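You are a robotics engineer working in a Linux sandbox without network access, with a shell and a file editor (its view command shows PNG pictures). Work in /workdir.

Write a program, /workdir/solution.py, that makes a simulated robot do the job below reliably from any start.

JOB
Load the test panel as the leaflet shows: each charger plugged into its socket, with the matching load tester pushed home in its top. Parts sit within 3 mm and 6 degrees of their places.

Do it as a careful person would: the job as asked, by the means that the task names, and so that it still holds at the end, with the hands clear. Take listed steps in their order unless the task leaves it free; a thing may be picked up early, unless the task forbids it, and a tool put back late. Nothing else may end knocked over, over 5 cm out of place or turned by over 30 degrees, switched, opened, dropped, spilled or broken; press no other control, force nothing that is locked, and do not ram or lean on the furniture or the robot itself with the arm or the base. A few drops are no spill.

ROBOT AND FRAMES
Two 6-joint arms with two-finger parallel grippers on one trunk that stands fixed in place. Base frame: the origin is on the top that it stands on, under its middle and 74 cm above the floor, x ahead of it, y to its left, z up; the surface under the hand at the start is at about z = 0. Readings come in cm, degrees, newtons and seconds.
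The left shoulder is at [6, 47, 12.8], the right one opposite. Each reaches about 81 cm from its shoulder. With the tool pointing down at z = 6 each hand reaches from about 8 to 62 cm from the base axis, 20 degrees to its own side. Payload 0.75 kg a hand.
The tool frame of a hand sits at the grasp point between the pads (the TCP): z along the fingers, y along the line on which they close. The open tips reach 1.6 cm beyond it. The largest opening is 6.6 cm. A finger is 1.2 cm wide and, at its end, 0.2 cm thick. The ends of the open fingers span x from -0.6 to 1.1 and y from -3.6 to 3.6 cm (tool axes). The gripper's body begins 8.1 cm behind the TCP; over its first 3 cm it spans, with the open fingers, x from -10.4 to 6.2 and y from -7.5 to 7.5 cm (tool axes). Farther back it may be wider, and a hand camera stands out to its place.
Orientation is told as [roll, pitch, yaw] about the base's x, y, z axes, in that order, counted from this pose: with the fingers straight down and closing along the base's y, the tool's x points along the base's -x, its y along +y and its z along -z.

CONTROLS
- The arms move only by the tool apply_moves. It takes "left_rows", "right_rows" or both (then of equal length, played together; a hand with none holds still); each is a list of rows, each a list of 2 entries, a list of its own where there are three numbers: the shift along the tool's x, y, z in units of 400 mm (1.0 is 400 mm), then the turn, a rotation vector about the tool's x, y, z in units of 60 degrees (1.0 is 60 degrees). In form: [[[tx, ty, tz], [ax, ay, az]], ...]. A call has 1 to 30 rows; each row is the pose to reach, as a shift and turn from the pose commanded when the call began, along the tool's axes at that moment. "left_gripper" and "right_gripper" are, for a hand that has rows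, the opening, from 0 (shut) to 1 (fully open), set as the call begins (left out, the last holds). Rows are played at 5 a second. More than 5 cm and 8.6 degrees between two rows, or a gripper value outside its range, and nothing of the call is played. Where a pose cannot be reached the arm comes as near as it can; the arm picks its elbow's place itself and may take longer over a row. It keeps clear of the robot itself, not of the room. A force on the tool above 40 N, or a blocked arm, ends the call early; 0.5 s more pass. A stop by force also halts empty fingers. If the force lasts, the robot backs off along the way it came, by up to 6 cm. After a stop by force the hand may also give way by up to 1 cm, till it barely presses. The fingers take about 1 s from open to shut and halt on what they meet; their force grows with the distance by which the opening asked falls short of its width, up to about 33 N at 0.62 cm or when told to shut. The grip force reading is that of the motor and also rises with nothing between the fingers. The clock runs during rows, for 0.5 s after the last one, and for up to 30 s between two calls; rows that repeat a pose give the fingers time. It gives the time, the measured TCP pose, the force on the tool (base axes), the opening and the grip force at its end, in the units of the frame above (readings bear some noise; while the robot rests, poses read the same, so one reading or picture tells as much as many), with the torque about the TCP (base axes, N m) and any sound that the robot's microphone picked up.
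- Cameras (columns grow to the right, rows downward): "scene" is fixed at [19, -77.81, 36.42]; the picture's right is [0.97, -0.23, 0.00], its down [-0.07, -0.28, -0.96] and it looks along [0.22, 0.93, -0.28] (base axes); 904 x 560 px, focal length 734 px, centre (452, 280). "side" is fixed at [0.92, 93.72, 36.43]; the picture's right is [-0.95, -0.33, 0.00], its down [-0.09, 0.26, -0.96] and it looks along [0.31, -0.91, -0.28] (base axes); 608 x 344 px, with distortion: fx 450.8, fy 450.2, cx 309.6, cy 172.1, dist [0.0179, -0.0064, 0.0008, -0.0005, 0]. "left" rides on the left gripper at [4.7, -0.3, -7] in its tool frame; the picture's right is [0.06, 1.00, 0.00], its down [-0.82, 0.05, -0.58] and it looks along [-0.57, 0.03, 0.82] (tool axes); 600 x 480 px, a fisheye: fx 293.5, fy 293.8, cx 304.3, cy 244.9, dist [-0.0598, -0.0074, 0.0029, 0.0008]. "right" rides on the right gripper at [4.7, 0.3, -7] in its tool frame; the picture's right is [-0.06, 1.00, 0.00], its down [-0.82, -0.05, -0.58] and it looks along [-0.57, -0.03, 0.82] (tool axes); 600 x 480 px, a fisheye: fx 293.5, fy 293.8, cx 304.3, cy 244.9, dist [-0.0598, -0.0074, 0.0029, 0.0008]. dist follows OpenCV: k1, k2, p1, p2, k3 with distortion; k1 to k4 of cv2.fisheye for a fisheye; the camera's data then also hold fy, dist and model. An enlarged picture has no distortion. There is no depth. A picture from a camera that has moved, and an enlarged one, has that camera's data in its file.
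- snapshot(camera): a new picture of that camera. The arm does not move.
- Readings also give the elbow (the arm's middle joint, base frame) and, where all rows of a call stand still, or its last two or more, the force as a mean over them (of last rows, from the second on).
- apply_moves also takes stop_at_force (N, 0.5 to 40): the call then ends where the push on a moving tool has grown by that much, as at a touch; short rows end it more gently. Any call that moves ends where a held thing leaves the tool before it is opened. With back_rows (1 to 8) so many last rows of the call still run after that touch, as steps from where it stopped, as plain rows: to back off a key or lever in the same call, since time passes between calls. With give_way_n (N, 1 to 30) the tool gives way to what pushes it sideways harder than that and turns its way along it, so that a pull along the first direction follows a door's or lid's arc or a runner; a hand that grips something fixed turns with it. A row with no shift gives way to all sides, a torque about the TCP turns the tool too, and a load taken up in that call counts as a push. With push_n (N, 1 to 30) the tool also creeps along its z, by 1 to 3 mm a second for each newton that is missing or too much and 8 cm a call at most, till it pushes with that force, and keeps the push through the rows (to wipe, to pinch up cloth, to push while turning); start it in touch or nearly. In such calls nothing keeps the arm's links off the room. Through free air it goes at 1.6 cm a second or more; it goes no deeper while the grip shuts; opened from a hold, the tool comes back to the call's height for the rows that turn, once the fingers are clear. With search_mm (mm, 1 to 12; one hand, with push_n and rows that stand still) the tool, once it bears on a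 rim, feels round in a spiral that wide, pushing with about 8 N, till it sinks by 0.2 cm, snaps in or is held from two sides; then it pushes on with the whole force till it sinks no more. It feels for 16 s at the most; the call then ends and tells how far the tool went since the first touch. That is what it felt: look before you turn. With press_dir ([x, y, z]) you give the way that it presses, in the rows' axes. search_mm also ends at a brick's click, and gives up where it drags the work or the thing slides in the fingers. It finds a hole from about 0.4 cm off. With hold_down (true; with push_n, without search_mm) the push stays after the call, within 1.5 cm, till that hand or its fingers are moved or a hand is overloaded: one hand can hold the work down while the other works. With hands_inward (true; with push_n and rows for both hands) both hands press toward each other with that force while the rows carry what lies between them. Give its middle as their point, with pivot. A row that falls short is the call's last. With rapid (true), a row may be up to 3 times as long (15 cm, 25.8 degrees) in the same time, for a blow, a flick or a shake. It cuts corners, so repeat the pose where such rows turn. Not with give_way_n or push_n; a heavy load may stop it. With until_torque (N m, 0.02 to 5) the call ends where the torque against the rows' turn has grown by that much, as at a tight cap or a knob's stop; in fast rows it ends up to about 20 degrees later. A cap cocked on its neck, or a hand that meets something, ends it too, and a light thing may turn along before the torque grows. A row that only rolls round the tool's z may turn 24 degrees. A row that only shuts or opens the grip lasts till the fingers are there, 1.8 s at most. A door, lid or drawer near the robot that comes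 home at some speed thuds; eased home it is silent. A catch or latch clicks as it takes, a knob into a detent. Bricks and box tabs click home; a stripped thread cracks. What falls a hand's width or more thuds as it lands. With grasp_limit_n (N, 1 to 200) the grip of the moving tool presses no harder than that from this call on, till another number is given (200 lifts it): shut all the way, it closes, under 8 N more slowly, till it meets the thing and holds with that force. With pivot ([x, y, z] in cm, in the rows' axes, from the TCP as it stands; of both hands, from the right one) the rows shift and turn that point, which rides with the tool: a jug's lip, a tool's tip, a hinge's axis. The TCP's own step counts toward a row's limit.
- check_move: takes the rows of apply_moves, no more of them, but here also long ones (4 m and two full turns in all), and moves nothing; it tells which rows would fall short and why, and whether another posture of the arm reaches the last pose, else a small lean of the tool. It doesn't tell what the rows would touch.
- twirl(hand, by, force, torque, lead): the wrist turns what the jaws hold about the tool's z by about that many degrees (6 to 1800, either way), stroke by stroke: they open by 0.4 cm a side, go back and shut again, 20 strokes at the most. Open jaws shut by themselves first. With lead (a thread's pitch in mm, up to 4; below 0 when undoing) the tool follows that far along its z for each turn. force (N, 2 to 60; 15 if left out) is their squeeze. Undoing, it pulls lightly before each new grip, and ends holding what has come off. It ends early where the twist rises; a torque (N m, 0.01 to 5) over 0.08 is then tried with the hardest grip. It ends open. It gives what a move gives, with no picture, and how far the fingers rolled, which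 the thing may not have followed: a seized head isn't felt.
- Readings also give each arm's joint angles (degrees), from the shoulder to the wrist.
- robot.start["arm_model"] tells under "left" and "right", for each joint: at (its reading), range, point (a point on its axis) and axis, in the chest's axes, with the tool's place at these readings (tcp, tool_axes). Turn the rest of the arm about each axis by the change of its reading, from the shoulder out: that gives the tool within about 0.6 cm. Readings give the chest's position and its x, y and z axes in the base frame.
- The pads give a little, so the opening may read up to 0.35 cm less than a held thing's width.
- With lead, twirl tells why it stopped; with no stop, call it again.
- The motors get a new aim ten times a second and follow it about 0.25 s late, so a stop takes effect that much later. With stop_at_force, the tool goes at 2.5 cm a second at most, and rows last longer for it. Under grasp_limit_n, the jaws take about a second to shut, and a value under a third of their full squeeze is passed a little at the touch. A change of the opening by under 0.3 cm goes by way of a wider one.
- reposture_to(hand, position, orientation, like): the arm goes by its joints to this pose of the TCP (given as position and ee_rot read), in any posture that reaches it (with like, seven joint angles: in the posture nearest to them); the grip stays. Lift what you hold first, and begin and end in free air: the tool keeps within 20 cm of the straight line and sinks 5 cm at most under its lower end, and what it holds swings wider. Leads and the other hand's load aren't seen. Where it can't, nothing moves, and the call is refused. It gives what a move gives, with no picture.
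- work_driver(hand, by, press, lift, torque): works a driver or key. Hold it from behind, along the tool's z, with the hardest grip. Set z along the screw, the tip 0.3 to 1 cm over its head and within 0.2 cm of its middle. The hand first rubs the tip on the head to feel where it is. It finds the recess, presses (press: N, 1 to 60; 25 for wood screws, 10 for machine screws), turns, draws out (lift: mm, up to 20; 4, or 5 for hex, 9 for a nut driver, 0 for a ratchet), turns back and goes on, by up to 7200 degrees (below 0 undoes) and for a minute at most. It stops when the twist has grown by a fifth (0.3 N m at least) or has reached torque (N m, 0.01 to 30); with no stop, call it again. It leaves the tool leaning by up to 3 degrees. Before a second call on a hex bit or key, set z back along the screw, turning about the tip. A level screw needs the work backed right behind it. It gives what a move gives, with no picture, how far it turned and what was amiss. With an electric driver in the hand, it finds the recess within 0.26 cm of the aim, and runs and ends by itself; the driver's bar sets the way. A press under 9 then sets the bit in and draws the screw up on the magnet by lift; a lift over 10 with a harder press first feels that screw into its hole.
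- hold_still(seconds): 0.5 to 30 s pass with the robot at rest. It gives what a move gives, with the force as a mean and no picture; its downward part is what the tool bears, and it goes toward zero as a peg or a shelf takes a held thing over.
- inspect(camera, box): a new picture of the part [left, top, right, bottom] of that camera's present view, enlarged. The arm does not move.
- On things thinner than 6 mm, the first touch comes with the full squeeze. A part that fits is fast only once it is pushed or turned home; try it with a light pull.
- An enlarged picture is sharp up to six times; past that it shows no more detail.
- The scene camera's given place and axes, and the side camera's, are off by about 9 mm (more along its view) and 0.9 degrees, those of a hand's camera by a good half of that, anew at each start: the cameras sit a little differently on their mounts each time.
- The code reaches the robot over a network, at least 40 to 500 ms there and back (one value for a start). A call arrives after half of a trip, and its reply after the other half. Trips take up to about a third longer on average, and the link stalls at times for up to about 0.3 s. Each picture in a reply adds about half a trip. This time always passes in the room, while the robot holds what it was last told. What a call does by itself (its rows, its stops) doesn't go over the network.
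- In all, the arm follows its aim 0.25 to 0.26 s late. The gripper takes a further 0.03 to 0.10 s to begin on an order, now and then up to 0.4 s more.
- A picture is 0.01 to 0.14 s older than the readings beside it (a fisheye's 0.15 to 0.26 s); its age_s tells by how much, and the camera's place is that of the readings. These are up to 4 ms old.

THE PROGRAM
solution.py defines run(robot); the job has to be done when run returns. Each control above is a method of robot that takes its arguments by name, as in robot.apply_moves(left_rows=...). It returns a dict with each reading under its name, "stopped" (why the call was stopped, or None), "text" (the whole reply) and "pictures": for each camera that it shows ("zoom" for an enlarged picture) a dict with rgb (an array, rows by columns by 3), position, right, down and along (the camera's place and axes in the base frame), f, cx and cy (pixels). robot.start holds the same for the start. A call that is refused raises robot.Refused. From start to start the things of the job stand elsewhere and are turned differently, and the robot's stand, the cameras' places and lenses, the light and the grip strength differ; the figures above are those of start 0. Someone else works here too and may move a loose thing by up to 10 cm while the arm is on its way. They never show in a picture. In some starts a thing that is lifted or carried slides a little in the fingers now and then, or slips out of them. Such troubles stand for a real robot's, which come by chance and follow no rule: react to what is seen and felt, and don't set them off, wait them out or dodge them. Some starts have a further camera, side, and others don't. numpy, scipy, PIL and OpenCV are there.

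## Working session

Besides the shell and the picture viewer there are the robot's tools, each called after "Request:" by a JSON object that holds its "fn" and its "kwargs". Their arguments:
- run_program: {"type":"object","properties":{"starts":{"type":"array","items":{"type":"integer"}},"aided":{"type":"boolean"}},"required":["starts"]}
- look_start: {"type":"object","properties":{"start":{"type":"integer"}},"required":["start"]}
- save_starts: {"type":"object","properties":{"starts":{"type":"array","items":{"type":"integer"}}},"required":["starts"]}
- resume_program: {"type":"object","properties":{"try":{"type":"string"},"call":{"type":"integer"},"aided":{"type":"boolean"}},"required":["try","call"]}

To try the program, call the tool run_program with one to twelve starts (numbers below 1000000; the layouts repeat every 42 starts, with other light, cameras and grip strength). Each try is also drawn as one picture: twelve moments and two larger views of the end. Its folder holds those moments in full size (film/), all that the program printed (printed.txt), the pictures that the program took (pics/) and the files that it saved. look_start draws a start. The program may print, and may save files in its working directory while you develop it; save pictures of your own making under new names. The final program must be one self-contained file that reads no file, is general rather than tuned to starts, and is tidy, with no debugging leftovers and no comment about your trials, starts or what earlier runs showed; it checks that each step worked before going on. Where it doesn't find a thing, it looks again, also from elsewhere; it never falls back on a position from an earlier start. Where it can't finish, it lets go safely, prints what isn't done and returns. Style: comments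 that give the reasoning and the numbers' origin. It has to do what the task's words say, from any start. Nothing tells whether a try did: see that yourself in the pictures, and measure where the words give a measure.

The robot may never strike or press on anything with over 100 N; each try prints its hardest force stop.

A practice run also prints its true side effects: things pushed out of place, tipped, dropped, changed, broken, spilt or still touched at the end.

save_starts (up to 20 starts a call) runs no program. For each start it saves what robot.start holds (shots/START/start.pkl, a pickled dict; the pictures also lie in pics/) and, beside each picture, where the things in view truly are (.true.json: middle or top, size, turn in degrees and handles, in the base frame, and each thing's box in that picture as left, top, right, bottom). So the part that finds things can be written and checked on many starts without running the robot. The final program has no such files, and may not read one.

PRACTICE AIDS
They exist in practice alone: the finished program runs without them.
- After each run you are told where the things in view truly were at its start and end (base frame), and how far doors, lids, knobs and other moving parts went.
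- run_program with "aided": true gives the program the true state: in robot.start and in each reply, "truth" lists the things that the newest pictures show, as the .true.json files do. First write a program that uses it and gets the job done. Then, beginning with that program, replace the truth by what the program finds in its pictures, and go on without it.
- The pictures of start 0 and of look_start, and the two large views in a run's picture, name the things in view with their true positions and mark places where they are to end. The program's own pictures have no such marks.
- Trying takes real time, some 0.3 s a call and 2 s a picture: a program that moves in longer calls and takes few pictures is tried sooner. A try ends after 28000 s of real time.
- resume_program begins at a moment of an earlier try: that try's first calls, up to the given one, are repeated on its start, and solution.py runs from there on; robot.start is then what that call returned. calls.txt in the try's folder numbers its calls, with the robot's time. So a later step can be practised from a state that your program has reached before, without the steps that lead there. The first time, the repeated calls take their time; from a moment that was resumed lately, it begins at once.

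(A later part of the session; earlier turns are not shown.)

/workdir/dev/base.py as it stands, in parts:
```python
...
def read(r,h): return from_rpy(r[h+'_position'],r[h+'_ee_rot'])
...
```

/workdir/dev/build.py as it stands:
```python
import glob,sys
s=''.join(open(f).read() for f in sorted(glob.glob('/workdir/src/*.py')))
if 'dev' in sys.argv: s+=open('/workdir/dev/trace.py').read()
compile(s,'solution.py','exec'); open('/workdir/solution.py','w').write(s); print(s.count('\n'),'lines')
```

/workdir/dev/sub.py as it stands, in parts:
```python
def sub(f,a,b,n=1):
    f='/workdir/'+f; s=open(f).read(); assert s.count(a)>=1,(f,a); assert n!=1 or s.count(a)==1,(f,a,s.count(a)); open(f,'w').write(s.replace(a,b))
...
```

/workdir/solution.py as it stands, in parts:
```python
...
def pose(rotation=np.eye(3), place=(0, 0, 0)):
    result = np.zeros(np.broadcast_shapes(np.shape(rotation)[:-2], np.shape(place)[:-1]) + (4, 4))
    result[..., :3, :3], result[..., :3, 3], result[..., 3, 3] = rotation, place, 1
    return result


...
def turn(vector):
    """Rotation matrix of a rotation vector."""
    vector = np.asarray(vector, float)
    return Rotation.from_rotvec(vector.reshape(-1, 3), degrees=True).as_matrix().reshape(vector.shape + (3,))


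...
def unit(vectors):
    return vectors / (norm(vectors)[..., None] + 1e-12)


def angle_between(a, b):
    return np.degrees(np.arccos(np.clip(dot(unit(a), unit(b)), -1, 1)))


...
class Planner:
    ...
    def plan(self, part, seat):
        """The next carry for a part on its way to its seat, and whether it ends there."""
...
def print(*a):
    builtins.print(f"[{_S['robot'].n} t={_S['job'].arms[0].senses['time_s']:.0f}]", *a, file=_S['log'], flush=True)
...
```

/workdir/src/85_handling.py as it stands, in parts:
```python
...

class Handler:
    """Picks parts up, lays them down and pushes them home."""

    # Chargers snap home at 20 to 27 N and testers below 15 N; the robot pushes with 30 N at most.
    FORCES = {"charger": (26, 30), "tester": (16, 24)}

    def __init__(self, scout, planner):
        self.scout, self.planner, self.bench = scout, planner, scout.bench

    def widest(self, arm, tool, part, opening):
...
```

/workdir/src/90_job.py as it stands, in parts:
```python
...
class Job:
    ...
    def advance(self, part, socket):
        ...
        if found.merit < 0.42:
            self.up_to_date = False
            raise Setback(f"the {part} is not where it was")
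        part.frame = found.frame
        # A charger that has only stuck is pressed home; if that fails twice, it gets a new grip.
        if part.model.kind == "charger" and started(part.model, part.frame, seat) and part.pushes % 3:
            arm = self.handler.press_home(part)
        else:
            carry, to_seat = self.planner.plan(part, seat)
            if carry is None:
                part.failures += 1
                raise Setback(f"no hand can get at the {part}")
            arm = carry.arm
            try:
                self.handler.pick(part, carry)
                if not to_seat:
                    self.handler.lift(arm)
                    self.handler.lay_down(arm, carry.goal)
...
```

```bash
cd /workdir && cat src/60_finding.py src/70_looking.py
```

```text
# ---------------------------------------------------------------- finding things in pictures

BENCH_LOW, BENCH_HIGH = np.array([0.0, -58.0]), np.array([72.0, 62.0])  # what the arms can reach of it


def level_grid(low, high, height, cell):
    xs, ys = (np.arange(a, b, cell) for a, b in zip(low, high))
    return np.stack(np.meshgrid(xs, ys, [height], indexing="ij"), -1)[:, :, 0]


def lay_on(picture, points):
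    """The picture's colours at an array of points, and whether it shows each."""
    return picture.sample(picture.project(points)), picture.shows(points.reshape(-1, 3)).reshape(points.shape[:-1])


def peaks(scores, count, spacing):
    """Indices of the highest local maxima."""
    tops = np.argwhere(scores == ndimage.maximum_filter(scores, spacing))
    found = []
    for top in tops[np.argsort(-scores[tuple(tops.T)])]:
        if all(np.any(np.abs(top - other) > np.divide(spacing, 2)) for other in found):
            found.append(top)
        if len(found) == count:
            break
    return [tuple(top) for top in found]


def guess_panel(picture):
    """Likely poses of the panel: where six discs, brighter than all their surroundings, make its pattern."""
    cell = 0.5
    grid = level_grid(BENCH_LOW, BENCH_HIGH, PANEL_HEIGHT, cell)
    colours, seen = lay_on(picture, grid)
    level = ndimage.uniform_filter(tint(colours)[1], 2)
    around = np.max([np.roll(level, np.rint(3.6 * way[:2] / cell).astype(int), (0, 1))
                     for way in spin(Z, np.arange(0, 360, 45))[:, :3, 0]], 0)
    disc = ndimage.maximum_filter(np.clip(ndimage.uniform_filter(level, 7) - around, 0, 0.2) * seen, 3)
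    yaws = np.arange(-40, 41, 4)
    scores = np.stack([sum(np.roll(disc, -np.rint(socket[:2] / cell).astype(int), (0, 1))
                           for socket in apply(spin(Z, yaw), SOCKETS)) for yaw in yaws], -1)
    scores = ndimage.gaussian_filter(scores, 1)
    return [pose(turn(yaws[k] * Z), grid[i, j]) for i, j, k in peaks(scores, 3, (12, 12, 41))]


def find_furniture(pictures, model, solids):
    """The pose of a piece of furniture: where its outline best parts its paint from other colours."""
    cell = 0.8
    grid = level_grid(BENCH_LOW, BENCH_HIGH, model.level, cell)
    painted, count = np.zeros((2,) + grid.shape[:2])
    for picture in pictures:
        colours, seen = lay_on(picture, grid)
        painted += model.paint(colours) * seen
        count += seen
    share = painted / (count + 0.5) * np.all([solid.clearance(grid) > 0 for solid in solids], 0)
    patch = level_grid((-28, -28), (28.1, 28.1), 0, cell)
    yaws = np.arange(-45, 46, 3)
    scores = []
    for yaw in yaws:
        inside, outside = model.pattern(*np.moveaxis(patch @ turn(yaw * Z), -1, 0)[:2])
        scores.append(cv2.filter2D(share, -1, inside / inside.sum() - outside / outside.sum()))
    scores = np.stack(scores, -1)
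    (i, j, k), = peaks(scores, 1, 3)
    guess = pose(turn(yaws[k] * Z), grid[i, j] * (1, 1, 0))
    views = [picture.among(solids, guess[:3, 3], 30) for picture in pictures]
    return max((fit(views, model, guess @ spin(Z, yaw), guess, [1, 1, 0.05, 0.05, 0.05, 3], [1.0, 0.5, 0.25], guess)
                for yaw in (-3, 0, 3)), key=Fit.evidence)


def read_plan(picture, expected):
    """For each socket its charger's and its tester's colour as the leaflet's drawing has them, if it is clear."""
    found = max((fit([picture], PlanModel(), expected @ shift(x, y, 0), expected, [1, 1, 0.6, 1.5, 1.5, 1.5],
                     [1, 0.6, 0.3, 0.15]) for x in (-1, 0, 1) for y in (-1, 0, 1)), key=Fit.evidence)

    def colour_at(points):
        return np.median(lay_on(picture, apply(found.frame, points))[0], 0)
    gain = 210 / colour_at(np.outer(np.arange(-4, 5), X) - 6.6 * Y)  # by the bare paper beside the drawing
    # A tester is drawn in the middle of its socket, and its charger shows 0.75 cm to either side.
    spots = {"charger": corners((-0.3, -0.75, 0), (0.3, 0.75, 0)), "tester": np.zeros((1, 3))}
    layout = []
    for socket in SOCKETS:
        layout.append({})
        for kind, offsets in spots.items():
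            colour = gain * colour_at(socket * PlanModel.SCALE + offsets)
            names = [name for name, model in MODELS.items() if model.kind == kind and PAINTS[name](colour) > 0.5]
            if len(names) != 1 or found.support < 0.6:
                return None
            layout[-1][kind] = MODELS[names[0]]
    return layout


class Sight:
    """A picture sorted into paints, leaving out what the known things hide or could be taken for."""

    STEP = 4  # pixels to a cell of the coarse maps

    def __init__(self, picture, bench, without=()):
        self.picture, self.maps, self.solids, self.props = picture, {}, bench.solids(without), bench.props(without)
        columns, rows = (np.arange(0, size, self.STEP) for size in picture.size)
        pixels = np.stack(np.meshgrid(columns, rows), -1).astype(float)
        far = picture.eye + 200 * picture.rays(pixels)
        self.depth = np.full(pixels.shape[:2], 200, np.float32)

        def clear_of(solids):
            depth = np.min([200 * solid.entry(picture.eye, far, 0.25) for solid in solids], 0)
            np.minimum(self.depth, depth, out=self.depth)
            return depth > 200
        clear = picture.frames(pixels) & clear_of(picture.blockers + [bench.furniture["leaflet"]])
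        self.usable = dict.fromkeys(PAINTS, clear)
        on_panel = apply(inverse(bench.calibration.panel()), picture.on_level(pixels, PANEL_HEIGHT))[..., :2]
        discs = norm(on_panel[..., None, :] - np.array(SOCKETS)[:, :2]).min(-1) < DISC_RADIUS + 0.3
        sides = ~clear_of([bench.panel_solid()]) & np.any(np.abs(on_panel) > PANEL_HALF - 0.3, -1)
        self.usable["white"] = clear & ~discs
        self.usable["black"] = clear & ~sides & clear_of(bench.robot + [bench.furniture[name] for name in ("tray", "rack")])
        for part in bench.parts:
            if part not in without:
                self.usable[part.model.colour] = self.usable[part.model.colour] & clear_of(part.solids())

    def rate(self, points, colours, blur=0.1):
        """For each colour, how much each point shows it and how far the picture can tell; the blur is in cm."""
        picture = self.picture
        pixels, distances = picture.project(points), norm(points - picture.eye)
        blur = max(round(blur * picture.focal[0] / distances.mean()), 0.7)
        in_front = picture.sample(pixels / self.STEP, self.depth) > distances - 0.5
        for colour in colours:
            if colour not in self.maps:
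                usable = cv2.warpAffine(self.usable[colour].astype(np.float32), self.STEP * np.eye(2, 3), picture.size)
                self.maps[colour] = np.dstack([usable * PAINTS[colour](picture.rgb), usable]).astype(np.float16)
            if (colour, blur) not in self.maps:
                self.maps[colour, blur] = cv2.GaussianBlur(self.maps[colour].astype(np.float32), (0, 0), blur)
        return np.array([np.moveaxis(picture.sample(pixels, self.maps[colour, blur]), -1, 0) * in_front
                         for colour in colours])


def likely_places(sights, bench, colours):
    """For each colour, places that show it from every side, the likeliest first.

    Only places close enough above the bench or a thing for a part to lie there are tried.
    """
    grid = np.stack([level_grid(BENCH_LOW, BENCH_HIGH, height, 0.7) for height in np.arange(0.7, 13, 1.1)], 2)
    points = grid.reshape(-1, 1, 3)
    possible = np.minimum(least_clearance(points, bench.props(), 4), points[:, 0, 2] + 1) < 4
    possible &= least_clearance(points, bench.robot + [bench.furniture["wall"]], 2) > 1
    places = []
    for painted, known in sum(sight.rate(points[possible, 0], colours) for sight in sights):
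        share = np.zeros(len(points))
        share[possible] = (painted / (known + 0.7)) ** 3
        share = ndimage.gaussian_filter(share.reshape(grid.shape[:3]), (1, 1, 0.6), mode="constant")
        places.append([grid[top] for top in peaks(share, 5, (9, 9, 9)) if share[top] > 0.03])
    return places


def silhouette(sights, model, frames, place):
    """For a pose or a stack of poses, the painted and the whole area that the body covers in the pictures."""
    points = apply(frames, model.skin)
    patches = model.patches @ np.swapaxes(frames[..., :3, :3], -1, -2)
    total = 0
    for sight in sights:
        ways = (sight.picture.eye - points) / norm(sight.picture.eye - place)
        area = np.maximum(dot(patches, ways), 0) / norm(ways) ** 3
        total = total + np.sum(area * sight.rate(points, [model.colour], 0.14 * model.half[1])[0], -1)
    return total


def varied(sights, place, colour, count):
    """Up to so many of the sights that show a place, the nearest first and from differing sides."""
    block = place + corners((-1.5, -1.5, 0), (1.5, 1.5, 1.5))
    worth = np.array([sight.rate(block, [colour])[0, 1].mean() for sight in sights])
    ways = np.array([sight.picture.eye - place for sight in sights])
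    worth = worth * (worth > 0.3) / norm(ways)
    chosen = []
    while len(chosen) < count and worth.max() > 0:
        chosen.append(sights[np.argmax(worth)])
        worth = worth * np.minimum(angle_between(ways, ways[np.argmax(worth)]) / 40, 1).round(2)
    return chosen


def climb(sights, model, frames, freedom):
    """Let poses climb to their best silhouettes, by shifts and turns in the base's axes. The best come first."""
    place = frames[0, :3, 3]
    for size, share in ((1, 1), (1, 1), (0.7, 0.6), (0.6, 0.6), (0.5, 0.7), (0.4, 1), (0.3, 1)):
        steps = (size * np.diag(np.repeat([0.6, 16], 3)))[freedom]
        nudges = from_twist(np.vstack([steps[:1] * 0, steps, -steps]))
        tried = pose(nudges[:, :3, :3] @ frames[:, None, :3, :3], frames[:, None, :3, 3] + nudges[:, :3, 3])
        painted, whole = silhouette(sights, model, tried, place)
        scores = painted - 0.4 * whole
        up, down = np.split(scores[:, 1:] - scores[:, :1], 2, 1)
        step = 0.8 * np.clip((up - down) / np.maximum(-2 * (up + down), 1e-3), -1, 1) @ steps  # a parabola's top
        frames = pose(turn(step[:, 3:]) @ frames[:, :3, :3], frames[:, :3, 3] + step[:, :3])
        frames = frames[np.argsort(-scores.max(1))[:max(3, int(share * len(frames)))]]
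    return frames


def resting_guesses(sights, model, place):
    """The best silhouette for each way that a box can rest: upright, flat and on its edge."""
    return [climb(sights, model, moved(spin(Z, np.arange(0, 180, 22.5)) @ rest, place), [0, 1, 2, 5])[0]
            for rest in (pose(), spin(Y, 90), spin(X, 90))]


def leaning_guesses(sights, model, place, resting):
    """The three best silhouettes among leaning poses that differ from the resting ones."""
    leaning = spin(Z, np.arange(0, 360, 30))[:, None] @ np.array([spin(Y, 45), spin(X, 45), spin(X, 45) @ spin(Y, 90)])
    guesses = []
    for frame in climb(sights, model, np.concatenate([resting, moved(leaning.reshape(-1, 4, 4), place)]), range(6)):
        if all(np.abs(np.diag(frame.T @ other)[:3]).min() < 0.98 for other in resting + guesses):
            guesses.append(frame)
    return guesses[:3]


def unrest(model, frame, props):
    """By how much, beyond the fit's own error, a part would float, or sink into the bench or the panel."""
    body, points = apply(frame, model.body.points), apply(frame, np.concatenate([model.points, model.skin]))
    floats = min(points[:, 2].min(), least_clearance(points[None], props, 5)[0])
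    sinks = -min(points[:, 2].min(), props[0].clearance(body).min())
    return max(floats - 0.4, sinks - 0.4, 0)


class Find:
    """Where a part seems to be.

    `merit` is the edges' support, cut down if the outline is not filled with the part's paint: parts
    reach 0.5 to 0.85. `lead` is how much better the edges bear out this pose than any with the stem
    pointing another way; shadows and print have next to none.
    """

    def __init__(self, frame, merit=0.0, lead=0.0):
        self.frame, self.merit, self.lead = frame, merit, lead

    def sure(self):
        return self.merit > 0.48 and self.lead > 1.0


def locate(sights, model, place, hint=None):
    """The best pose of a part near a place, however it lies.

    The hint is tried first, then resting poses, then leaning ones, till one fits well. The edges decide
    among them: they tell the width from the height and the stem's end from the other.
    """
    sights = varied(sights, place, model.colour, 6)
    if len(sights) < 2:
        return Find(shift(*place), 0.3)  # too little seen to say either way
    views, fits = [sight.picture.among(sight.solids, place, 6) for sight in sights], []

    def settle(guesses):
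        """Fit from each guess, and tell the best fit so far."""
        for guess in guesses:
            found = fit(views, model, guess, guess, [1, 1, 1, 15, 15, 15], [0.6, 0.45, 0.3])
            fits.append((found.evidence() - 3 * unrest(model, found.frame, sights[0].props), found))
        fits.sort(key=lambda pair: -pair[0])
        return fits[0][1]
    if hint is None or settle([hint]).support < 0.68:
        resting = resting_guesses(sights, model, place)
        if settle(resting + [resting[1] @ spin(X, 90)]).support < 0.68:
            settle(leaning_guesses(sights, model, place, resting))
            settle([found.frame @ spin(X, 180) for _, found in fits[:3]])
    settle(fits[0][1].frame @ spin(X, [90, 180, 270]))
    best = settle([fits[0][1].frame])
    rival = max([score for score, found in fits if angle_between(found.frame[:3, 2], best.frame[:3, 2]) > 30] + [0])
    painted, whole = silhouette(sights, model, best.frame, place)
    return Find(best.frame, best.support * min(painted / (whole + 5) / 0.62, 1), fits[0][0] - rival)


# ---------------------------------------------------------------- looking round

def direction(azimuth, elevation):
    return turn(azimuth * Z) @ turn(-elevation * Y) @ X


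class Scout:
    """Takes the hand cameras to good places and keeps the bench's model up to date."""

    def __init__(self, arms, bench):
        self.arms, self.bench, self.calibration = arms, bench, bench.calibration
        self.pictures = []  # the wide views of the survey
        self.calibrated = False

    def go_to_see(self, target, way, distance, arms=None, **wishes):
        """Bring the better placed camera to where it sees the target. Returns that arm, if there is one."""
        options = []
        for arm in arms or self.arms:
            posture, miss = arm.vantage(target, way, distance, **wishes)
            if posture is not None:
                options.append((miss + norm(target - arm.chain.shoulder) / 30, arm.hand, arm, posture))
        if not options:
            return None
        _, _, arm, posture = min(options)
        if arm.other.part is None:
            arm.other.park()
        arm.travel(posture, rest=3)  # the rest lets the arm and the late picture come to a stand
        return arm

    def sight_panel(self, picture):
        """Fit the panel in a picture and calibrate by it. Tells whether that was possible."""
        calibration, pivot = self.calibration, pose(place=picture.tool[:3, 3])
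        expected = calibration.panel()
        view = picture.among(self.bench.solids(), expected[:3, 3], 18)
        view.blockers = [solid for solid in view.blockers if solid.clearance(apply(expected, [-Z]))[0] > 0]
        found = Fit(expected)
        if calibration.knows_panel:
            found = fit([view], PanelModel(), expected, pivot, [1, 1, 1, 2, 2, 2], [0.8, 0.4, 0.2, 0.1])
        if found.support < 0.72 and self.bench.floor == Bench.UNSEEN:
            spread = [3, 3, 3, 5, 5, 5]
            rough = max((fit([picture], PanelModel(False), guess, pivot, spread, [1.5, 1, 0.5])
                         for guess in guess_panel(picture)), key=lambda result: result.support * result.count)
            found = fit([picture], PanelModel(), rough.frame, pivot, spread, [0.4, 0.2, 0.1])
        if found.support < 0.65 or found.count < (120 if calibration.knows_panel else 380):
            return False
        if not calibration.knows_panel:
            calibration.values[-3:] = *found.frame[:2, 3], heading(found.frame[:3, 0])
            calibration.knows_panel = True
        learnt = picture.arm.learn(picture, found, pivot)
        picture.arm.place(picture)
        return learnt

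    def wide_view(self, target, way, distance, arms=None, **wishes):
        """Add a view to the survey. Tells whether it also served to calibrate the arm."""
        arm = self.go_to_see(target, way, distance, arms, **wishes)
        if arm is None:
            return False
        self.pictures.append(arm.look())
        return self.sight_panel(self.pictures[-1])

    def calibrate(self):
        """Find the panel and learn from it how each arm and camera is off."""
        for arm in self.arms:
            if not arm.find_mount(arm.picture(arm.robot.start["pictures"][arm.hand])):
                arm.grip(OPEN)
                arm.find_mount(arm.look())
            arm.slide(arm.chain.forward(arm.raised(arm.joints, max(34 - arm.tool[2, 3], 1))), pace=3.0)
        for arm in self.arms:
            for x, y in ((27, 0), (30, 18), (18, 8), (42, 5), (30, -15)):
                if not self.calibration.knows_panel:
                    self.wide_view(np.array([x, y * arm.side, 5]), direction(90 * arm.side, 65), 42, [arm])
            if not self.calibration.knows_panel:
                continue
            # Views from differing sides and with the wrist rolled far both ways tell the joints' offsets apart.
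            views = ((90, 55, 0), (140, 50, 100), (60, 60, -80), (110, 80, -130), (170, 50, 30),
                     (100, 45, 130), (70, 70, 60), (130, 65, -40))
            good = 0
            for azimuth, elevation, roll in views:
                if good < 5:
                    good += self.wide_view(self.calibration.panel()[:3, 3], direction(azimuth * arm.side, elevation),
                                           38, [arm], roll=roll)
            if good < 3:
                raise Setback(f"the {arm.hand} camera does not make out the panel")
        if not self.calibration.knows_panel:
            raise Setback("the panel is not to be seen")
        self.balance()
        self.calibrated = True

    def sweep(self, slant=0):
        """Wide views that cover the bench from above, and the panel and what flanks it from the sides."""
        for x, y in ((14, -25), (42, -25), (46, 0), (48, 22), (46, 46), (28, 50), (18, 32), (12, 12)):
            self.wide_view(np.array([x, y, 0.0]), direction(60 * slant + 4 * y, 88 - 12 * slant), 42)
        for y, azimuth in ((20, 170), (0, 90), (-22, -160), (-26, -50)):
            self.wide_view(apply(self.calibration.panel(), (4, y, 0)), direction(azimuth + 25 * slant, 58), 34)

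    def balance(self):
        """Scale each camera's colours so that the panel's top has its usual blue-grey."""
        points = apply(self.calibration.panel(), np.outer(np.arange(-11, 12), Y))
        for arm in self.arms:
            own = [picture for picture in self.pictures if picture.arm is arm]
            colours = [colours[seen] for colours, seen in (lay_on(picture, points) for picture in own)]
            if own:
                arm.gain = arm.gain * PANEL_COLOUR / np.median(np.concatenate(colours), 0)
            for picture in own:
                arm.place(picture)

    def find_furniture(self):
        """Put the leaflet, the tray and the rack into the bench's model. Tells whether all were clear."""
        bench, solids, clear = self.bench, self.bench.robot + [self.bench.panel_solid()], True
        for model in FURNITURE:
            found = find_furniture(self.pictures, model, solids)
            clear &= found.support > 0.5  # they reach 0.67 and more
            if found.support > 0.5 or model.name not in bench.furniture:
                bench.furniture[model.name] = model.solid.at(found.frame)
                if model.name == "leaflet":  # its foot reaches back to the wall's pipes
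                    bench.leaflet, bench.furniture["wall"] = found.frame, wall_at(found.frame[0, 3] + 15)
            solids.append(bench.furniture[model.name])
        return clear

    def find_parts(self, wanted):
        """Find the loose parts anew; `wanted` lists their models. Tells whether all were found."""
        bench, doubts = self.bench, []
        bench.parts = [part for part in bench.parts if part.socket is not None]
        sights = [Sight(picture, bench) for picture in self.pictures]
        models = list(dict.fromkeys(wanted))

        def missing(model):
            return wanted.count(model) - sum(part.model is model and part.socket is None for part in bench.parts)

        def is_new(found, model):
            return all(norm(part.place - found.frame[:3, 3]) > model.half[0] for part in bench.parts)
        for model, places in zip(models, likely_places(sights, bench, [model.colour for model in models])):
            for place in places:
                if missing(model) > 0:
                    found = locate(sights, model, place)
                    if found.sure() and is_new(found, model):
                        bench.parts.append(Part(model, found.frame))
                    else:
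                        doubts.append((found.merit, len(doubts), Part(model, found.frame)))
        for merit, _, part in sorted(doubts, reverse=True):
            if merit > 0.2 and missing(part.model) > 0:
                found = self.look_closely(part)
                if found.merit > 0.45 and is_new(found, part.model):
                    bench.parts.append(Part(part.model, found.frame))
        return not any(missing(model) > 0 for model in wanted)

    def look_closely(self, part):
        """Take enlarged views of a part from several sides till its pose is beyond doubt."""
        nearest = min(self.arms, key=lambda arm: norm(arm.chain.shoulder - part.place))
        azimuth = heading(nearest.chain.shoulder - part.place)
        sights, found = [], Find(part.frame)
        for swing, elevation in ((50, 55), (-50, 55), (180, 75), (110, 50), (-110, 50)):
            arm = self.go_to_see(part.place, direction(azimuth + swing, elevation), 24, without=[part])
            if arm is not None:
                sights.append(Sight(arm.look(part.place, 15), self.bench, without=[part]))
            if arm is not None and len(sights) > 1:
                found = locate(sights, part.model, part.place, part.frame)
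                if found.merit < 0.25 or found.sure():
                    break
        return found

    def glance(self, arm, part):
        """The part's pose by one picture from where the arm is, or None if it is not there."""
        sight = Sight(arm.look(part.place, 12), self.bench, without=[part])
        # One picture tells little about depth and tilt, so those stay much as they were.
        found = fit([sight.picture.among(sight.solids, part.place, 6)], part.model, part.frame, shift(*part.place),
                    [0.4, 0.4, 0.06, 0.7, 0.7, 2], [0.7, 0.45, 0.25, 0.15])
        painted, whole = silhouette([sight], part.model, found.frame, part.place)
        if found.support < (0.3 if painted > 0.45 * whole - 1 else 0.62):
            return None
        return found.frame if found.support > 0.5 else part.frame

    def see_from_the_side(self, holder):
        """The free hand's picture, if it can get one, of what the other holds, from about the line of the grip."""
        place, across = holder.load[:3, 3], holder.tool[:3, 1]
        across = across * np.sign(across @ (holder.other.chain.shoulder - place))
        arm = self.go_to_see(place, direction(heading(across), 25), 24, [holder.other], without=[holder.part])
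        if arm is None:
            return []
        self.sight_panel(arm.look())
        picture = arm.look(place, 14).among(self.bench.solids([holder.part]), place, 6)
        arm.park()
        return [picture]

    def read_leaflet(self):
        """For each socket, the models of the charger and of the tester that belong there."""
        plan = self.bench.leaflet @ PlanModel.ON_LEAFLET
        for azimuth, elevation in ((180, 45), (215, 45), (150, 55), (180, 70)):
            arm = self.go_to_see(plan[:3, 3], self.bench.leaflet[:3, :3] @ direction(azimuth, elevation), 27)
            layout = arm and read_plan(arm.look(plan[:3, 3], 22), plan)
            if layout:
                return layout
        raise Setback("the leaflet cannot be read")
```

```bash
cd /workdir && cat src/80_planning.py; cat dev/sum.py; cat dev/trace.py
```

```text
# ---------------------------------------------------------------- choosing grasps
# Choices are weighed by costs: 1 is a slight drawback, and 4 is as bad as handling the part once more.

PAD = np.array([0.3, 0, 0.7])  # the middle of the pads in the tool's frame
FINGERTIP = np.array([0.35, 0, 1.65])
HALF_TURNS = spin(Z, [0, 180])  # a part looks and fits the same either way round
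LEAST_ROOM = 0.85  # leaves the fingers 0.25 cm and the rest of the hand 0.85 cm
LIFT, BACK_OFF = 4.0, 5.0


def backed_off(tools, distance=BACK_OFF):
    """Fingers come and go half way between their own direction and the vertical."""
    return moved(tools, distance * unit(Z - tools[..., :3, 2]))


class Grasps:
    """Ways to grip a part: the tool's poses in the part's frame, widths gripped, openings before, and costs."""

    def __init__(self, rows):
        self.frames, self.widths, self.openings, self.costs = map(np.array, zip(*rows))


def grasp_row(model, closing, coming, pad, shallow, play, cost):
    """The fingers come from one direction and close along another, with the pads short of a point in the body."""
    width = 2 * model.half @ np.abs(closing)
    return pose(axes_from(-coming, closing), pad) @ shift(*-PAD - shallow * Z), width, width + play, cost


def usual_grasps(model):
    """Across the width or the thickness, from the top end or tilted from it.

    The pads go a little above the body's middle; other spots, and shallower holds that keep the tips
    off the bench, cost something.
    """
    spots = ((0.5, 0, 0), (0.5, 0.35, 0.15), (0.5, 0.7, 0.8), (1.3, 0.2, 0.5))
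    return Grasps(grasp_row(model, closing, turn(closing * tilt) @ Z, height * Z, shallow, 1.2, cost)
                  for closing in (X, -X, Y, -Y) for tilt in range(-126, 127, 6) for height, shallow, cost in spots)


def cramped_grasps(part):
    """For a part that lies against something: steep, shallow, with little play, near its ends or end to end."""
    model, up, rows = part.model, part.frame[2, :3], []
    for closing in np.concatenate([np.eye(3), -np.eye(3)]):
        steep = unit(up - closing * (closing @ up))
        for tilt in (0, -15, 15, -30, 30) if abs(closing @ up) < 0.75 else ():
            coming = turn(closing * tilt) @ steep
            for height, depth in itertools.product((0, -0.9, 0.9, -1.7, 1.7), (0.9, 0.3)):
                to_surface = np.min((model.half - height * Z * np.sign(coming)) / np.maximum(np.abs(coming), 1e-6))
                # End to end, a fingertip just fits between a charger's pins.
                if not closing[2] or (model.kind == "charger" and height == tilt == 0 and depth < 0.5):
                    rows += [grasp_row(model, closing, coming, height * Z, max(to_surface - depth, 0), play,
                                       4.5 - depth - 2 * play + abs(height) / 2) for play in (1.2, 0.6)]
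    return Grasps(rows)


class Site:
    """What each grasp costs an arm at one spot, where it has a choice between a few variants of each.

    The joints' reserve is rated at once. The room round the hand is dear to work out, so that is added
    only for grasps that are in the running.
    """

    def __init__(self, arm, grasps, tools, solids, extra=0.0):
        self.arm, self.grasps, self.tools, self.solids = arm, grasps, tools, solids
        self.costs, self.checked = np.full(tools.shape[:2], np.inf), np.zeros(tools.shape[1], bool)
        sensible = (tools[..., 2, 2] < -0.15) & (np.abs(tools[..., 2, 1]) < 0.8)  # the fingers point downward
        some = tools[sensible]
        reserve = arm.reserve(arm.chain.solve(np.array([some, moved(some, LIFT * Z), backed_off(some)]))).min(0)
        self.costs[sensible] = np.where(reserve > 1, 12 / (np.abs(reserve) + 4), np.inf)
        self.costs += extra

    def check(self, indices):
        indices = indices[~self.checked[indices]]
        self.checked[indices] = True
        for opening in np.unique(self.grasps.openings[indices]):
            chosen = indices[self.grasps.openings[indices] == opening]
            variants, columns = np.nonzero(np.isfinite(self.costs[:, chosen]))
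            tools = self.tools[variants, chosen[columns]]
            if len(tools):
                postures = self.arm.chain.solve(np.concatenate([tools, backed_off(tools)]))
                room = self.arm.room(postures, self.solids, opening, limit=2.2).reshape(2, -1).min(0)
                foot_room = self.arm.foot_room(postures, opening).reshape(2, -1).min(0)
                tightness = 1.5 * np.maximum(2 - room, 0) ** 2 + 3 * np.maximum(self.arm.wariness - foot_room, 0)
                self.costs[variants, chosen[columns]] += np.where(room > LEAST_ROOM, tightness, np.inf)

    def variant(self, index):
        return np.argmin(self.costs[:, index])


class Carry:
    """The cheapest grasp that serves an arm at all the given sites."""

    def __init__(self, *sites):
        self.sites, self.arm, self.grasps = sites, sites[0].arm, sites[0].grasps
        self.index, self.cost = None, self.totals().min()  # only a lower bound so far

    def totals(self):
        return self.grasps.costs + sum(site.costs.min(0) for site in self.sites)

    def settle(self):
        while True:
            totals = self.totals()
            order = np.argsort(totals)[:25]
            self.index, self.cost = order[0], totals[order[0]]
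            if np.isinf(self.cost) or all(site.checked[self.index] for site in self.sites):
                return self
            for site in self.sites:
                site.check(order[np.isfinite(self.totals()[order])])

    @property
    def grasp(self):
        return self.grasps.frames[self.index]

    @property
    def width(self):
        return self.grasps.widths[self.index]

    @property
    def opening(self):
        return self.grasps.openings[self.index]

    def tool(self, site):
        """The tool's pose at the first site (0) or the last (-1)."""
        return self.sites[site].tools[self.sites[site].variant(self.index), self.index]

    @property
    def goal(self):
        """Where the part ends."""
        return self.tool(-1) @ inverse(self.grasp)


def cheapest(carries):
    best = min(carries, key=lambda carry: carry.cost).settle()
    return min([best] + [carry.settle() for carry in carries if carry.cost < best.cost], key=lambda carry: carry.cost)


class Planner:
    """Works out which hand takes a part, how, and whether it has to lay it down on the way."""

    REGRIP = 4.0

    def __init__(self, arms, bench):
        self.arms, self.bench = arms, bench
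        self.grasps = {model: usual_grasps(model) for model in MODELS.values()}
        self.failed = []  # the arm and tool pose of each carry that went wrong; ones like them cost more

    def pick_site(self, arm, part, grasps=None):
        """Beside something tall the hand may lean out of square; the part turns square as the fingers shut."""
        grasps, skews = grasps or self.grasps[part.model], np.array([0, -8, 8, -15, 15])
        tools = part.frame @ grasps.frames @ (shift(*PAD) @ spin(X, skews) @ shift(*-PAD))[:, None]
        extra = np.abs(skews)[:, None] / 5
        for failed_arm, failed_tool in self.failed:
            distance, angle = apart(tools, failed_tool)
            extra = extra + (failed_arm is arm) * (distance < 2.5) * np.maximum(2 - angle / 20, 0)
        return Site(arm, grasps, tools, self.bench.solids([part]), extra)

    def rest_site(self, arm, part, frame, grasps=None):
        grasps = grasps or self.grasps[part.model]
        return Site(arm, grasps, (frame @ HALF_TURNS)[:, None] @ grasps.frames, self.bench.solids([part]))

    def seat_site(self, arm, part, seat, grasps=None):
        """A slanted hand bends under its push, most of all where it slants across the arm's own plane."""
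        site = self.rest_site(arm, part, seat, grasps)
        fingers, across = site.tools[..., :3, 2], unit(np.cross(seat[:3, 3] - arm.chain.shoulder, Z))
        site.costs += (angle_between(fingers, -Z) / 32) ** 2 + 2 * (fingers @ across) ** 2
        return site

    def rests(self, part, lean=0):
        """Poses in which the part can be laid down: on free bench that both arms reach, or on a free socket."""
        panel, solids = self.bench.calibration.panel(), self.bench.solids([part])
        spots = level_grid((10, -20), (46, 40), 0, 2).reshape(-1, 3)
        local = apply(inverse(panel), spots)
        off_cable = (local[:, 0] < 0) | (local[:, 1] > 8)  # the panel's cable runs back and to the right
        spots = spots[off_cable & (least_clearance(spots[:, None] + Z, solids, 6) > 5.5)]
        places = []
        for spot in sorted(spots, key=lambda spot: abs(spot[1]) + 0.3 * spot[0]):
            if len(places) < 4 and all(norm(spot - other) > 7 for other in places):
                places.append(spot)
        if not lean:
            taken = [other.place for other in self.bench.parts if other is not part]
            places += [socket for socket in apply(panel, SOCKETS) if all(norm(socket - other) > 6 for other in taken)]
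        sides = [spin(axis, 90 - lean) for axis in (Y, X)]
        return [moved(spin(Z, yaw) @ side, place - apply(side, part.model.points)[:, 2].min() * Z)
                for place in places for yaw in range(0, 360, 45) for side in sides]

    def direct(self, part, seat):
        return cheapest([Carry(self.pick_site(arm, part), self.seat_site(arm, part, seat)) for arm in self.arms])

    def by_way_of_rest(self, part, seat, firsts, limit=np.inf):
        """The first leg of the cheapest way with a rest, if that costs less than the limit.

        `firsts` are the sites where the part can be had. Rests are tried in the order of their lower bounds.
        """
        seats = [self.seat_site(arm, part, seat) for arm in self.arms]
        options = []
        for frame in self.rests(part):
            there = [Carry(site, self.rest_site(site.arm, part, frame, site.grasps)) for site in firsts]
            if min(carry.cost for carry in there) < limit:
                onward = [Carry(self.rest_site(site.arm, part, frame), site) for site in seats]
                options.append((sum(min(carry.cost for carry in leg) for leg in (there, onward)), there, onward))
        best, feasible = None, 0
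        for bound, there, onward in sorted(options, key=lambda option: option[0]):
            if bound >= limit or feasible == 8:
                break
            first = cheapest(there)
            cost = first.cost + (cheapest(onward).cost if first.cost < limit else 0)
            feasible += np.isfinite(cost)
            if cost < limit:
                best, limit = first, cost
        return best

    def held(self, arm):
        """The grasp that an arm has now."""
        return Grasps([(inverse(arm.hold), arm.gap, arm.gap + 1.2, 0)])

    def aim(self, arm, frame):
        """The tool's pose that brings the held part to a pose, one way round or the other."""
        carry = Carry(self.rest_site(arm, arm.part, frame, self.held(arm))).settle()
        if np.isinf(carry.cost):
            raise Setback(f"the {arm.part} has slid too far in the fingers")
        return carry.tool(0)

    def way_out(self, arm, seat):
        """Where to lay down a held part that cannot be seated as it is held.

        If the hand cannot lay it flat, it sets it down aslant, as low as it can, and the part tips flat from there.
        """
        here = Site(arm, self.held(arm), arm.tool[None, None], [])
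        here.costs[:], here.checked[:] = 0, True
        carry = self.by_way_of_rest(arm.part, seat, [here])
        for lean in (15, 30, 45, 60, 90):
            if carry is not None and np.isfinite(carry.cost):
                break
            carry = cheapest([Carry(self.rest_site(arm, arm.part, frame, here.grasps))
                              for frame in self.rests(arm.part, lean)])
        return carry.goal

    def plan(self, part, seat):
        """The next carry for a part on its way to its seat, and whether it ends there."""
        direct = self.direct(part, seat)
        if direct.cost > self.REGRIP + 3:  # two carries cost at least 3 between them
            picks = [Carry(self.pick_site(arm, part)).settle() for arm in self.arms]
            if min(carry.cost for carry in picks) > 4:
                picks += [Carry(self.pick_site(arm, part, cramped_grasps(part))).settle() for arm in self.arms]
            picks = [carry.sites[0] for carry in picks if np.isfinite(carry.cost)]
            first = picks and self.by_way_of_rest(part, seat, picks, direct.cost - self.REGRIP)
            if first:
                return first, False
        return (direct, True) if np.isfinite(direct.cost) else (None, False)
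import sys,re,glob
for d in sorted(glob.glob(f'/workdir/runs/{sys.argv[1]}*')):
    print('==',d.split('/')[-1]); cur=''
    for l in open(d+'/log.txt'):
        l=l.rstrip(); m=re.match(r'\[(\d+) t=\d+\] +(.*)',l)
        if not m: print(l); continue
        n,t=m[1],m[2]
        if t.startswith('PLAN'):
            if cur: print(cur)
            w=t.split(); g=re.search(r'cost (\S+) w (\S+) tilt (\S+) cam (\w)',t); cur=f'{n} {w[1][:3]} {w[2][0]} {w[3][0].upper()} {w[4]} c{g[1]} w{g[2]} {g[3]}{g[4]}'
        elif t.startswith('PUSH'):
            w=t.split(); z=re.findall(r'\[([^\]]*)\]',t); cur+=f" | {w[2]}:{'S' if w[3]=='SNAP' else 'no'} {z[2].split()[2]} {w[-1]}"
        elif t.startswith('close'):
            g=re.search(r'moved \[ *(\S+) +(\S+) *\] merit (\S+) lead (\S+)',t)
            if float(g[3])<.5 or float(g[4])<1 or float(g[1])>.7: cur+=f' | close! {t[6:12]} {g[1]} {g[2]} m{g[3]} l{g[4]}'
        elif t.startswith('glance'):
            if 'NONE' in t or float(t.split()[2])<.5: cur+=' | glance '+t.split()[2]+(' NONE' if 'NONE' in t else '')
        elif t.startswith('load'):
            z=re.findall(r'\[([^\]]*)\]',t); a=[abs(float(x)) for x in z[0].split()]; b=[abs(float(x)) for x in z[1].split()]
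            if 'SIDE' in t: cur+=f' | {n} side {t.split()[2]} {max(a)} {max(b)}'
        elif t.startswith('picked'): pass
        elif t.startswith('slide'): cur+=f' | miss {t.split()[2]}/{t.split()[4]}'
        elif t.startswith('parts'): print(cur+'\n'*bool(cur)+n,t[:14]); cur=''
        else: cur+=f' | {n} '+t[:130]
    print(cur)


# ---- development tracing
import builtins, os, pickle, sys, time
sys.path.insert(0, '/workdir/dev')
from harness import Tape
cv2.setNumThreads(1)
np.set_printoptions(precision=2, suppress=True, linewidth=170)
_S = {}
def print(*a):
    builtins.print(f"[{_S['robot'].n} t={_S['job'].arms[0].senses['time_s']:.0f}]", *a, file=_S['log'], flush=True)
def _wrap(cls, name):
    def deco(after):
        old = getattr(cls, name)
        def new(*a, **k): return after(old, *a, **k)
        setattr(cls, name, new)
    return deco
_fits = []
_fit = fit
def fit(*a, **k):
    r = _fit(*a, **k); _fits.append(r); del _fits[:-60]
    if len(_fits) == 4: _S['first'] = r.support
    return r
_sil = silhouette
def silhouette(*a):
    r = _S['sil'] = _sil(*a); return r
@_wrap(Scout, 'find_parts')
def _(old, s, w):
    r = old(s, w); print('parts', r, round(s.calibration.misfit), [f"{p.model.colour[:3]}{p.place.round(1)}" for p in s.bench.parts if p.socket is None and (p.model.kind == 'charger' or abs(p.place[2] - 4.2) > .4)]); return r
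@_wrap(Scout, 'look_closely')
def _(old, s, p):
    n = _S['robot'].n; r = old(s, p); print(' close', p, r.frame[:3, 3], 'z', r.frame[:3, 2], 'moved', np.array(misfit(r.frame, p.frame)), f'merit {r.merit:.2f} lead {r.lead:.1f} from {n}'); return r
@_wrap(Scout, 'glance')
def _(old, s, a, p):
    r = old(s, a, p); f = _fits[-1]; print(' glance', f'sup {f.support:.2f} n {f.count} cover', _S['sil'], f.frame[:3, 3] - p.place, f'{apart(f.frame, p.frame)[1]:.1f}', 'NONE' if r is None else ''); return r
@_wrap(Planner, 'plan')
def _(old, s, p, seat):
    c, d = old(s, p, seat)
    if c: print('PLAN', p, c.arm.hand, 'seat' if d else 'rest', c.goal[:3, 3].round(1), f'cost {c.cost:.1f} w {c.width:.1f} tilt {angle_between(c.tool(0)[:3, 2], -Z):.0f}>{angle_between(c.tool(-1)[:3, 2], -Z):.0f} cam {"under" if c.tool(-1)[2, 0] < 0 else "top"} skew {c.sites[0].variant(c.index)}')
    return c, d
@_wrap(Handler, 'pick')
def _(old, s, p, c):
    old(s, p, c); print(' picked gap', c.arm.gap, 'off', c.arm.hold[:3, 3] - inverse(c.grasp)[:3, 3])
@_wrap(Handler, 'see_load')
def _(old, s, a):
    h = a.hold; _fits.clear(); n = _S['robot'].n; r = old(s, a); f = min(_fits, key=lambda f: sum(apart(f.frame, a.load))); d = to_twist(shift(*-PAD) @ a.hold @ inverse(h) @ shift(*PAD))
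    print(' load', f'sup {_S['first']:.2f}/{f.support:.2f} n {f.count}', d[:3], d[3:].round(1), '' if _S['robot'].n == n + 1 else f'SIDE from {n}'); return r
@_wrap(Handler, 'push')
def _(old, s, a, force, **o):
    seat = _S['job'].seat_in_work
    def off(): T = a.load if a.part else a.tool @ shift(*FINGERTIP + 2.5 * Z) @ pose(HAND_DOWN); G = min(seat @ HALF_TURNS, key=lambda g: apart(g, T)[1]); return np.r_[T[:3, 3] - G[:3, 3]], Rotation.from_matrix(T[:3, :3] @ G[:3, :3].T).as_rotvec(degrees=True).round(1)
    b = off(); t = a.senses['time_s']; old(s, a, force, **o); r = a.snapped
    print(' PUSH', force, o.get('search_mm', 'plain' if a.part else 'thumb'), 'SNAP' if r else 'no', 'from', *b, 'to', *off(), f"{a.senses['time_s'] - t:.0f}s"); return r
@_wrap(Arm, 'slide')
def _(old, a, target, tolerance=np.inf, **o):
    n = _S['robot'].n; r = old(a, target, tolerance, **o); k = _S['robot'].n - n
    if r > 0.45 and tolerance < 1 or k > 2: print(f'  slide miss {r:.2f} after {k}', a.tool[:3, 3] - target[:3, 3], a.reading('force'))
    return r
@_wrap(Arm, 'play')
def _(old, a, aims, **o):
    r = old(a, aims, **o)
    if r and 'sank and' not in r: print('  stop:', r[:150])
    if a.senses['text'].count('heard') and 'push_n' not in o: print('  heard', a.senses.get('heard'))
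    return r
def run(robot):
    _S['log'] = open('log.txt', 'w'); robot = _S['robot'] = robot if isinstance(robot, Tape) else Tape(robot)
    job = _S['job'] = Job(robot)
    try:
        job.work(); job.finish()
    except Exception:
        import traceback; print(traceback.format_exc())
    print('cpu', round(time.process_time()), 'panel', job.bench.calibration.values[-3:])
```

```bash
cd /workdir && mkdir -p bak/06 && cp -r src bak/06/ && python3 - <<'E'
exec(open('/workdir/dev/sub.py').read())
import inspect
print(open('/workdir/dev/sub.py').read())
sub('src/85_handling.py','''class Handler:
''','''def levelled(frame):
    """A part that seems to rest within 5 degrees of square, about what a fit can be off, does so exactly."""
    up = frame[:3, :3] @ np.round(frame[2, :3])
    tilt = angle_between(up, Z)
    return frame if tilt > 5 else pose(turn(unit(np.cross(up, Z)) * tilt) @ frame[:3, :3], frame[:3, 3])


class Handler:
''')
sub('src/90_job.py','''            carry, to_seat = self.planner.plan(part, seat)
''','''            part.frame = levelled(part.frame)
            carry, to_seat = self.planner.plan(part, seat)
''')
E
python3 dev/build.py dev && tail -5 solution.py
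```

```text
def sub(f,a,b,n=1):
    f='/workdir/'+f; s=open(f).read(); assert s.count(a)>=1,(f,a); assert n!=1 or s.count(a)==1,(f,a,s.count(a)); open(f,'w').write(s.replace(a,b))
def cut(f,a,b,new):
    f='/workdir/'+f; s=open(f).read(); assert s.count(a)==1,(f,a,s.count(a)); i=s.index(a); j=s.index(b,i) if b else len(s); open(f,'w').write(s[:i]+new+s[j:])

2269 lines
    try:
        job.work(); job.finish()
    except Exception:
        import traceback; print(traceback.format_exc())
    print('cpu', round(time.process_time()), 'panel', job.bench.calibration.values[-3:])
```

```bash
cd /workdir && python3 - <<'E'
exec(open('/workdir/dev/sub.py').read())
sub('src/85_handling.py','''    up = frame[:3, :3] @ np.round(frame[2, :3])
''','''    up = max([*frame[:3, :3].T, *-frame[:3, :3].T], key=lambda axis: axis[2])
''')
E
python3 dev/build.py dev
```

```text
2269 lines
```

Request:
{"fn": "run_program", "kwargs": {"starts": [132,137,142,143]}}

```text
start 132: the program ran to its end; ended at 458 s after 192 calls; force stops 0; side effects: none; picture: runs/029_start132/film.png
truly, at the start (base frame, cm): white fast charger middle [34.8, 33.7, 1.4], turned -134.0 degrees; yellow load tester middle [40.6, -45.8, 3.8], turned -90.0 degrees; black fast charger middle [46.5, 14.0, 1.4], turned 19.0 degrees; red load tester middle [40.6, -35.2, 3.8], turned -90.0 degrees; green fast charger middle [49.0, 4.9, 1.4], turned -89.0 degrees; blue load tester middle [40.6, -40.5, 3.8], turned -90.0 degrees; green fast charger middle [13.2, -6.6, 1.4], turned -30.0 degrees; blue load tester middle [33.4, -40.5, 3.8], turned -90.0 degrees; white fast charger middle [16.6, 18.6, 1.4], turned -36.0 degrees; yellow load tester middle [33.4, -45.8, 3.8], turned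 -90.0 degrees; black fast charger middle [25.2, 11.0, 1.4], turned -31.0 degrees; red load tester middle [33.4, -35.2, 3.8], turned -90.0 degrees; leaflet middle [63.4, -8.3, 13.3], turned -83.0 degrees
truly, at the end (base frame, cm): white fast charger middle [37.5, -6.0, 6.6], turned 90.0 degrees; yellow load tester middle [40.6, -45.8, 3.8], turned -90.0 degrees; black fast charger middle [28.5, -22.1, 7.0], turned 90.0 degrees; red load tester middle [40.6, -35.2, 3.8], turned -90.0 degrees; green fast charger middle [49.0, 4.9, 1.4], turned -89.0 degrees; blue load tester middle [40.6, -40.5, 3.8], turned -90.0 degrees; green fast charger middle [37.5, -22.0, 6.6], turned 90.0 degrees; blue load tester middle [33.4, -40.5, 3.8], turned -90.0 degrees; white fast charger middle [16.6, 18.6, 1.4], turned -36.0 degrees; yellow load tester middle [33.4, -45.8, 3.8], turned -90.0 degrees; black fast charger middle [37.5, -14.0, 6.6], turned 90.0 degrees; red load tester middle [33.4, -35.2, 3.8], turned -90.0 degrees; leaflet middle [63.4, -8.3, 13.3], turned -83.0 degrees

start 137: the program ran to its end; ended at 609 s after 237 calls; force stops 0; side effects: none; picture: runs/029_start137/film.png
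truly, at the start (base frame, cm): white fast charger middle [17.4, 28.0, 1.4], turned 133.0 degrees; yellow load tester middle [40.6, -35.8, 3.8], turned -90.0 degrees; black fast charger middle [49.0, 10.9, 1.4], turned -94.0 degrees; red load tester middle [40.6, -25.2, 3.8], turned -90.0 degrees; green fast charger middle [47.4, 1.1, 1.4], turned 18.0 degrees; blue load tester middle [40.6, -30.5, 3.8], turned -90.0 degrees; green fast charger middle [48.7, -8.5, 1.4], turned -143.0 degrees; blue load tester middle [33.4, -30.5, 3.8], turned -90.0 degrees; white fast charger middle [39.4, 11.0, 2.2], turned -117.0 degrees; yellow load tester middle [33.4, -35.8, 3.8], turned -90.0 degrees; black fast charger middle [29.8, 38.7, 1.4], turned 142.0 degrees; red load tester middle [33.4, -25.2, 3.8], turned -90.0 degrees; leaflet middle [64.4, -8.7, 13.3], turned -89.0 degrees
truly, at the end (base frame, cm): white fast charger middle [37.5, 4.0, 6.6], turned 90.0 degrees; yellow load tester middle [40.6, -35.8, 3.8], turned -90.0 degrees; black fast charger middle [28.5, -12.0, 6.6], turned 90.0 degrees; red load tester middle [40.6, -25.2, 3.8], turned -90.0 degrees; green fast charger middle [37.5, -12.0, 6.6], turned 90.0 degrees; blue load tester middle [40.6, -30.5, 3.8], turned -90.0 degrees; green fast charger middle [48.7, -8.5, 1.4], turned -143.0 degrees; blue load tester middle [33.4, -30.5, 3.8], turned -90.0 degrees; white fast charger middle [28.5, -4.0, 6.9], turned 90.0 degrees; yellow load tester middle [33.4, -35.8, 3.8], turned -90.0 degrees; black fast charger middle [37.5, -4.0, 6.6], turned 90.0 degrees; red load tester middle [33.4, -25.2, 3.8], turned -90.0 degrees

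start 142: the program ran to its end; ended at 780 s after 403 calls; force stops 0; side effects: none; picture: runs/029_start142/film.png
truly, at the start (base frame, cm): white fast charger middle [41.3, 30.4, 1.4], turned 161.0 degrees; yellow load tester middle [35.6, -30.8, 3.8], turned -90.0 degrees; black fast charger middle [31.4, 43.4, 1.4], turned -99.0 degrees; red load tester middle [35.6, -20.2, 3.8], turned -90.0 degrees; green fast charger middle [44.2, -7.6, 1.4], turned 24.0 degrees; blue load tester middle [35.6, -25.5, 3.8], turned -90.0 degrees; green fast charger middle [45.3, 4.3, 1.4], turned -28.0 degrees; blue load tester middle [28.4, -25.5, 3.8], turned -90.0 degrees; white fast charger middle [12.4, 16.4, 1.4], turned -148.0 degrees; yellow load tester middle [28.4, -30.8, 3.8], turned -90.0 degrees; black fast charger middle [11.8, 34.3, 1.4], turned 7.0 degrees; red load tester middle [28.4, -20.2, 3.8], turned -90.0 degrees; leaflet middle [61.5, 10.9, 13.3], turned -87.0 degrees
truly, at the end (base frame, cm): white fast charger middle [23.5, 1.0, 6.6], turned -90.0 degrees; yellow load tester middle [32.5, 9.0, 12.2], turned 90.0 degrees; black fast charger middle [23.5, -7.0, 6.6], turned 90.0 degrees; red load tester middle [23.5, -6.9, 12.2], turned 90.0 degrees; green fast charger middle [32.5, -7.0, 6.6], turned 90.0 degrees; blue load tester middle [23.5, 9.1, 12.2], turned -90.0 degrees; green fast charger middle [23.5, 9.0, 6.6], turned 90.0 degrees; blue load tester middle [32.5, -7.0, 12.2], turned -90.0 degrees; white fast charger middle [32.5, 9.0, 6.6], turned 90.0 degrees; yellow load tester middle [23.5, 1.0, 12.2], turned 90.0 degrees; black fast charger middle [32.5, 1.0, 6.6], turned 90.0 degrees; red load tester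 middle [32.5, 1.1, 12.2], turned 91.0 degrees

start 143: the program ran to its end; ended at 1018 s after 468 calls; force stops 0; side effects: none; picture: runs/029_start143/film.png
truly, at the start (base frame, cm): white fast charger middle [37.2, 51.7, 1.4], turned 8.0 degrees; yellow load tester middle [40.6, -25.8, 3.8], turned -90.0 degrees; black fast charger middle [53.9, 43.2, 1.4], turned -25.0 degrees; red load tester middle [40.6, -15.2, 3.8], turned -90.0 degrees; green fast charger middle [18.2, 21.8, 1.4], turned 69.0 degrees; blue load tester middle [40.6, -20.5, 3.8], turned -90.0 degrees; green fast charger middle [16.2, 27.6, 1.4], turned -123.0 degrees; blue load tester middle [33.4, -20.5, 3.8], turned -90.0 degrees; white fast charger middle [50.1, 24.4, 1.4], turned 39.0 degrees; yellow load tester middle [33.4, -25.8, 3.8], turned -90.0 degrees; black fast charger middle [27.1, 25.7, 1.4], turned 1.0 degrees; red load tester middle [33.4, -15.2, 3.8], turned -90.0 degrees; leaflet middle [66.4, 6.3, 13.3], turned -91.0 degrees
truly, at the end (base frame, cm): white fast charger middle [37.5, 14.0, 6.6], turned 90.0 degrees; yellow load tester middle [28.5, 6.3, 12.2], turned -90.0 degrees; black fast charger middle [37.5, 6.0, 6.6], turned 90.0 degrees; red load tester middle [37.5, 6.2, 12.2], turned -90.0 degrees; green fast charger middle [37.5, -2.0, 6.6], turned 90.0 degrees; blue load tester middle [28.5, 14.0, 12.2], turned -90.0 degrees; green fast charger middle [28.5, 14.0, 6.6], turned 90.0 degrees; blue load tester middle [37.5, -1.9, 12.2], turned 90.0 degrees; white fast charger middle [28.5, 6.1, 6.6], turned 90.0 degrees; yellow load tester middle [37.5, 13.9, 12.2], turned -90.0 degrees; black fast charger middle [28.5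, -2.0, 6.6], turned 90.0 degrees; red load tester middle [28.5, -2.1, 12.2], turned 90.0 degrees
```

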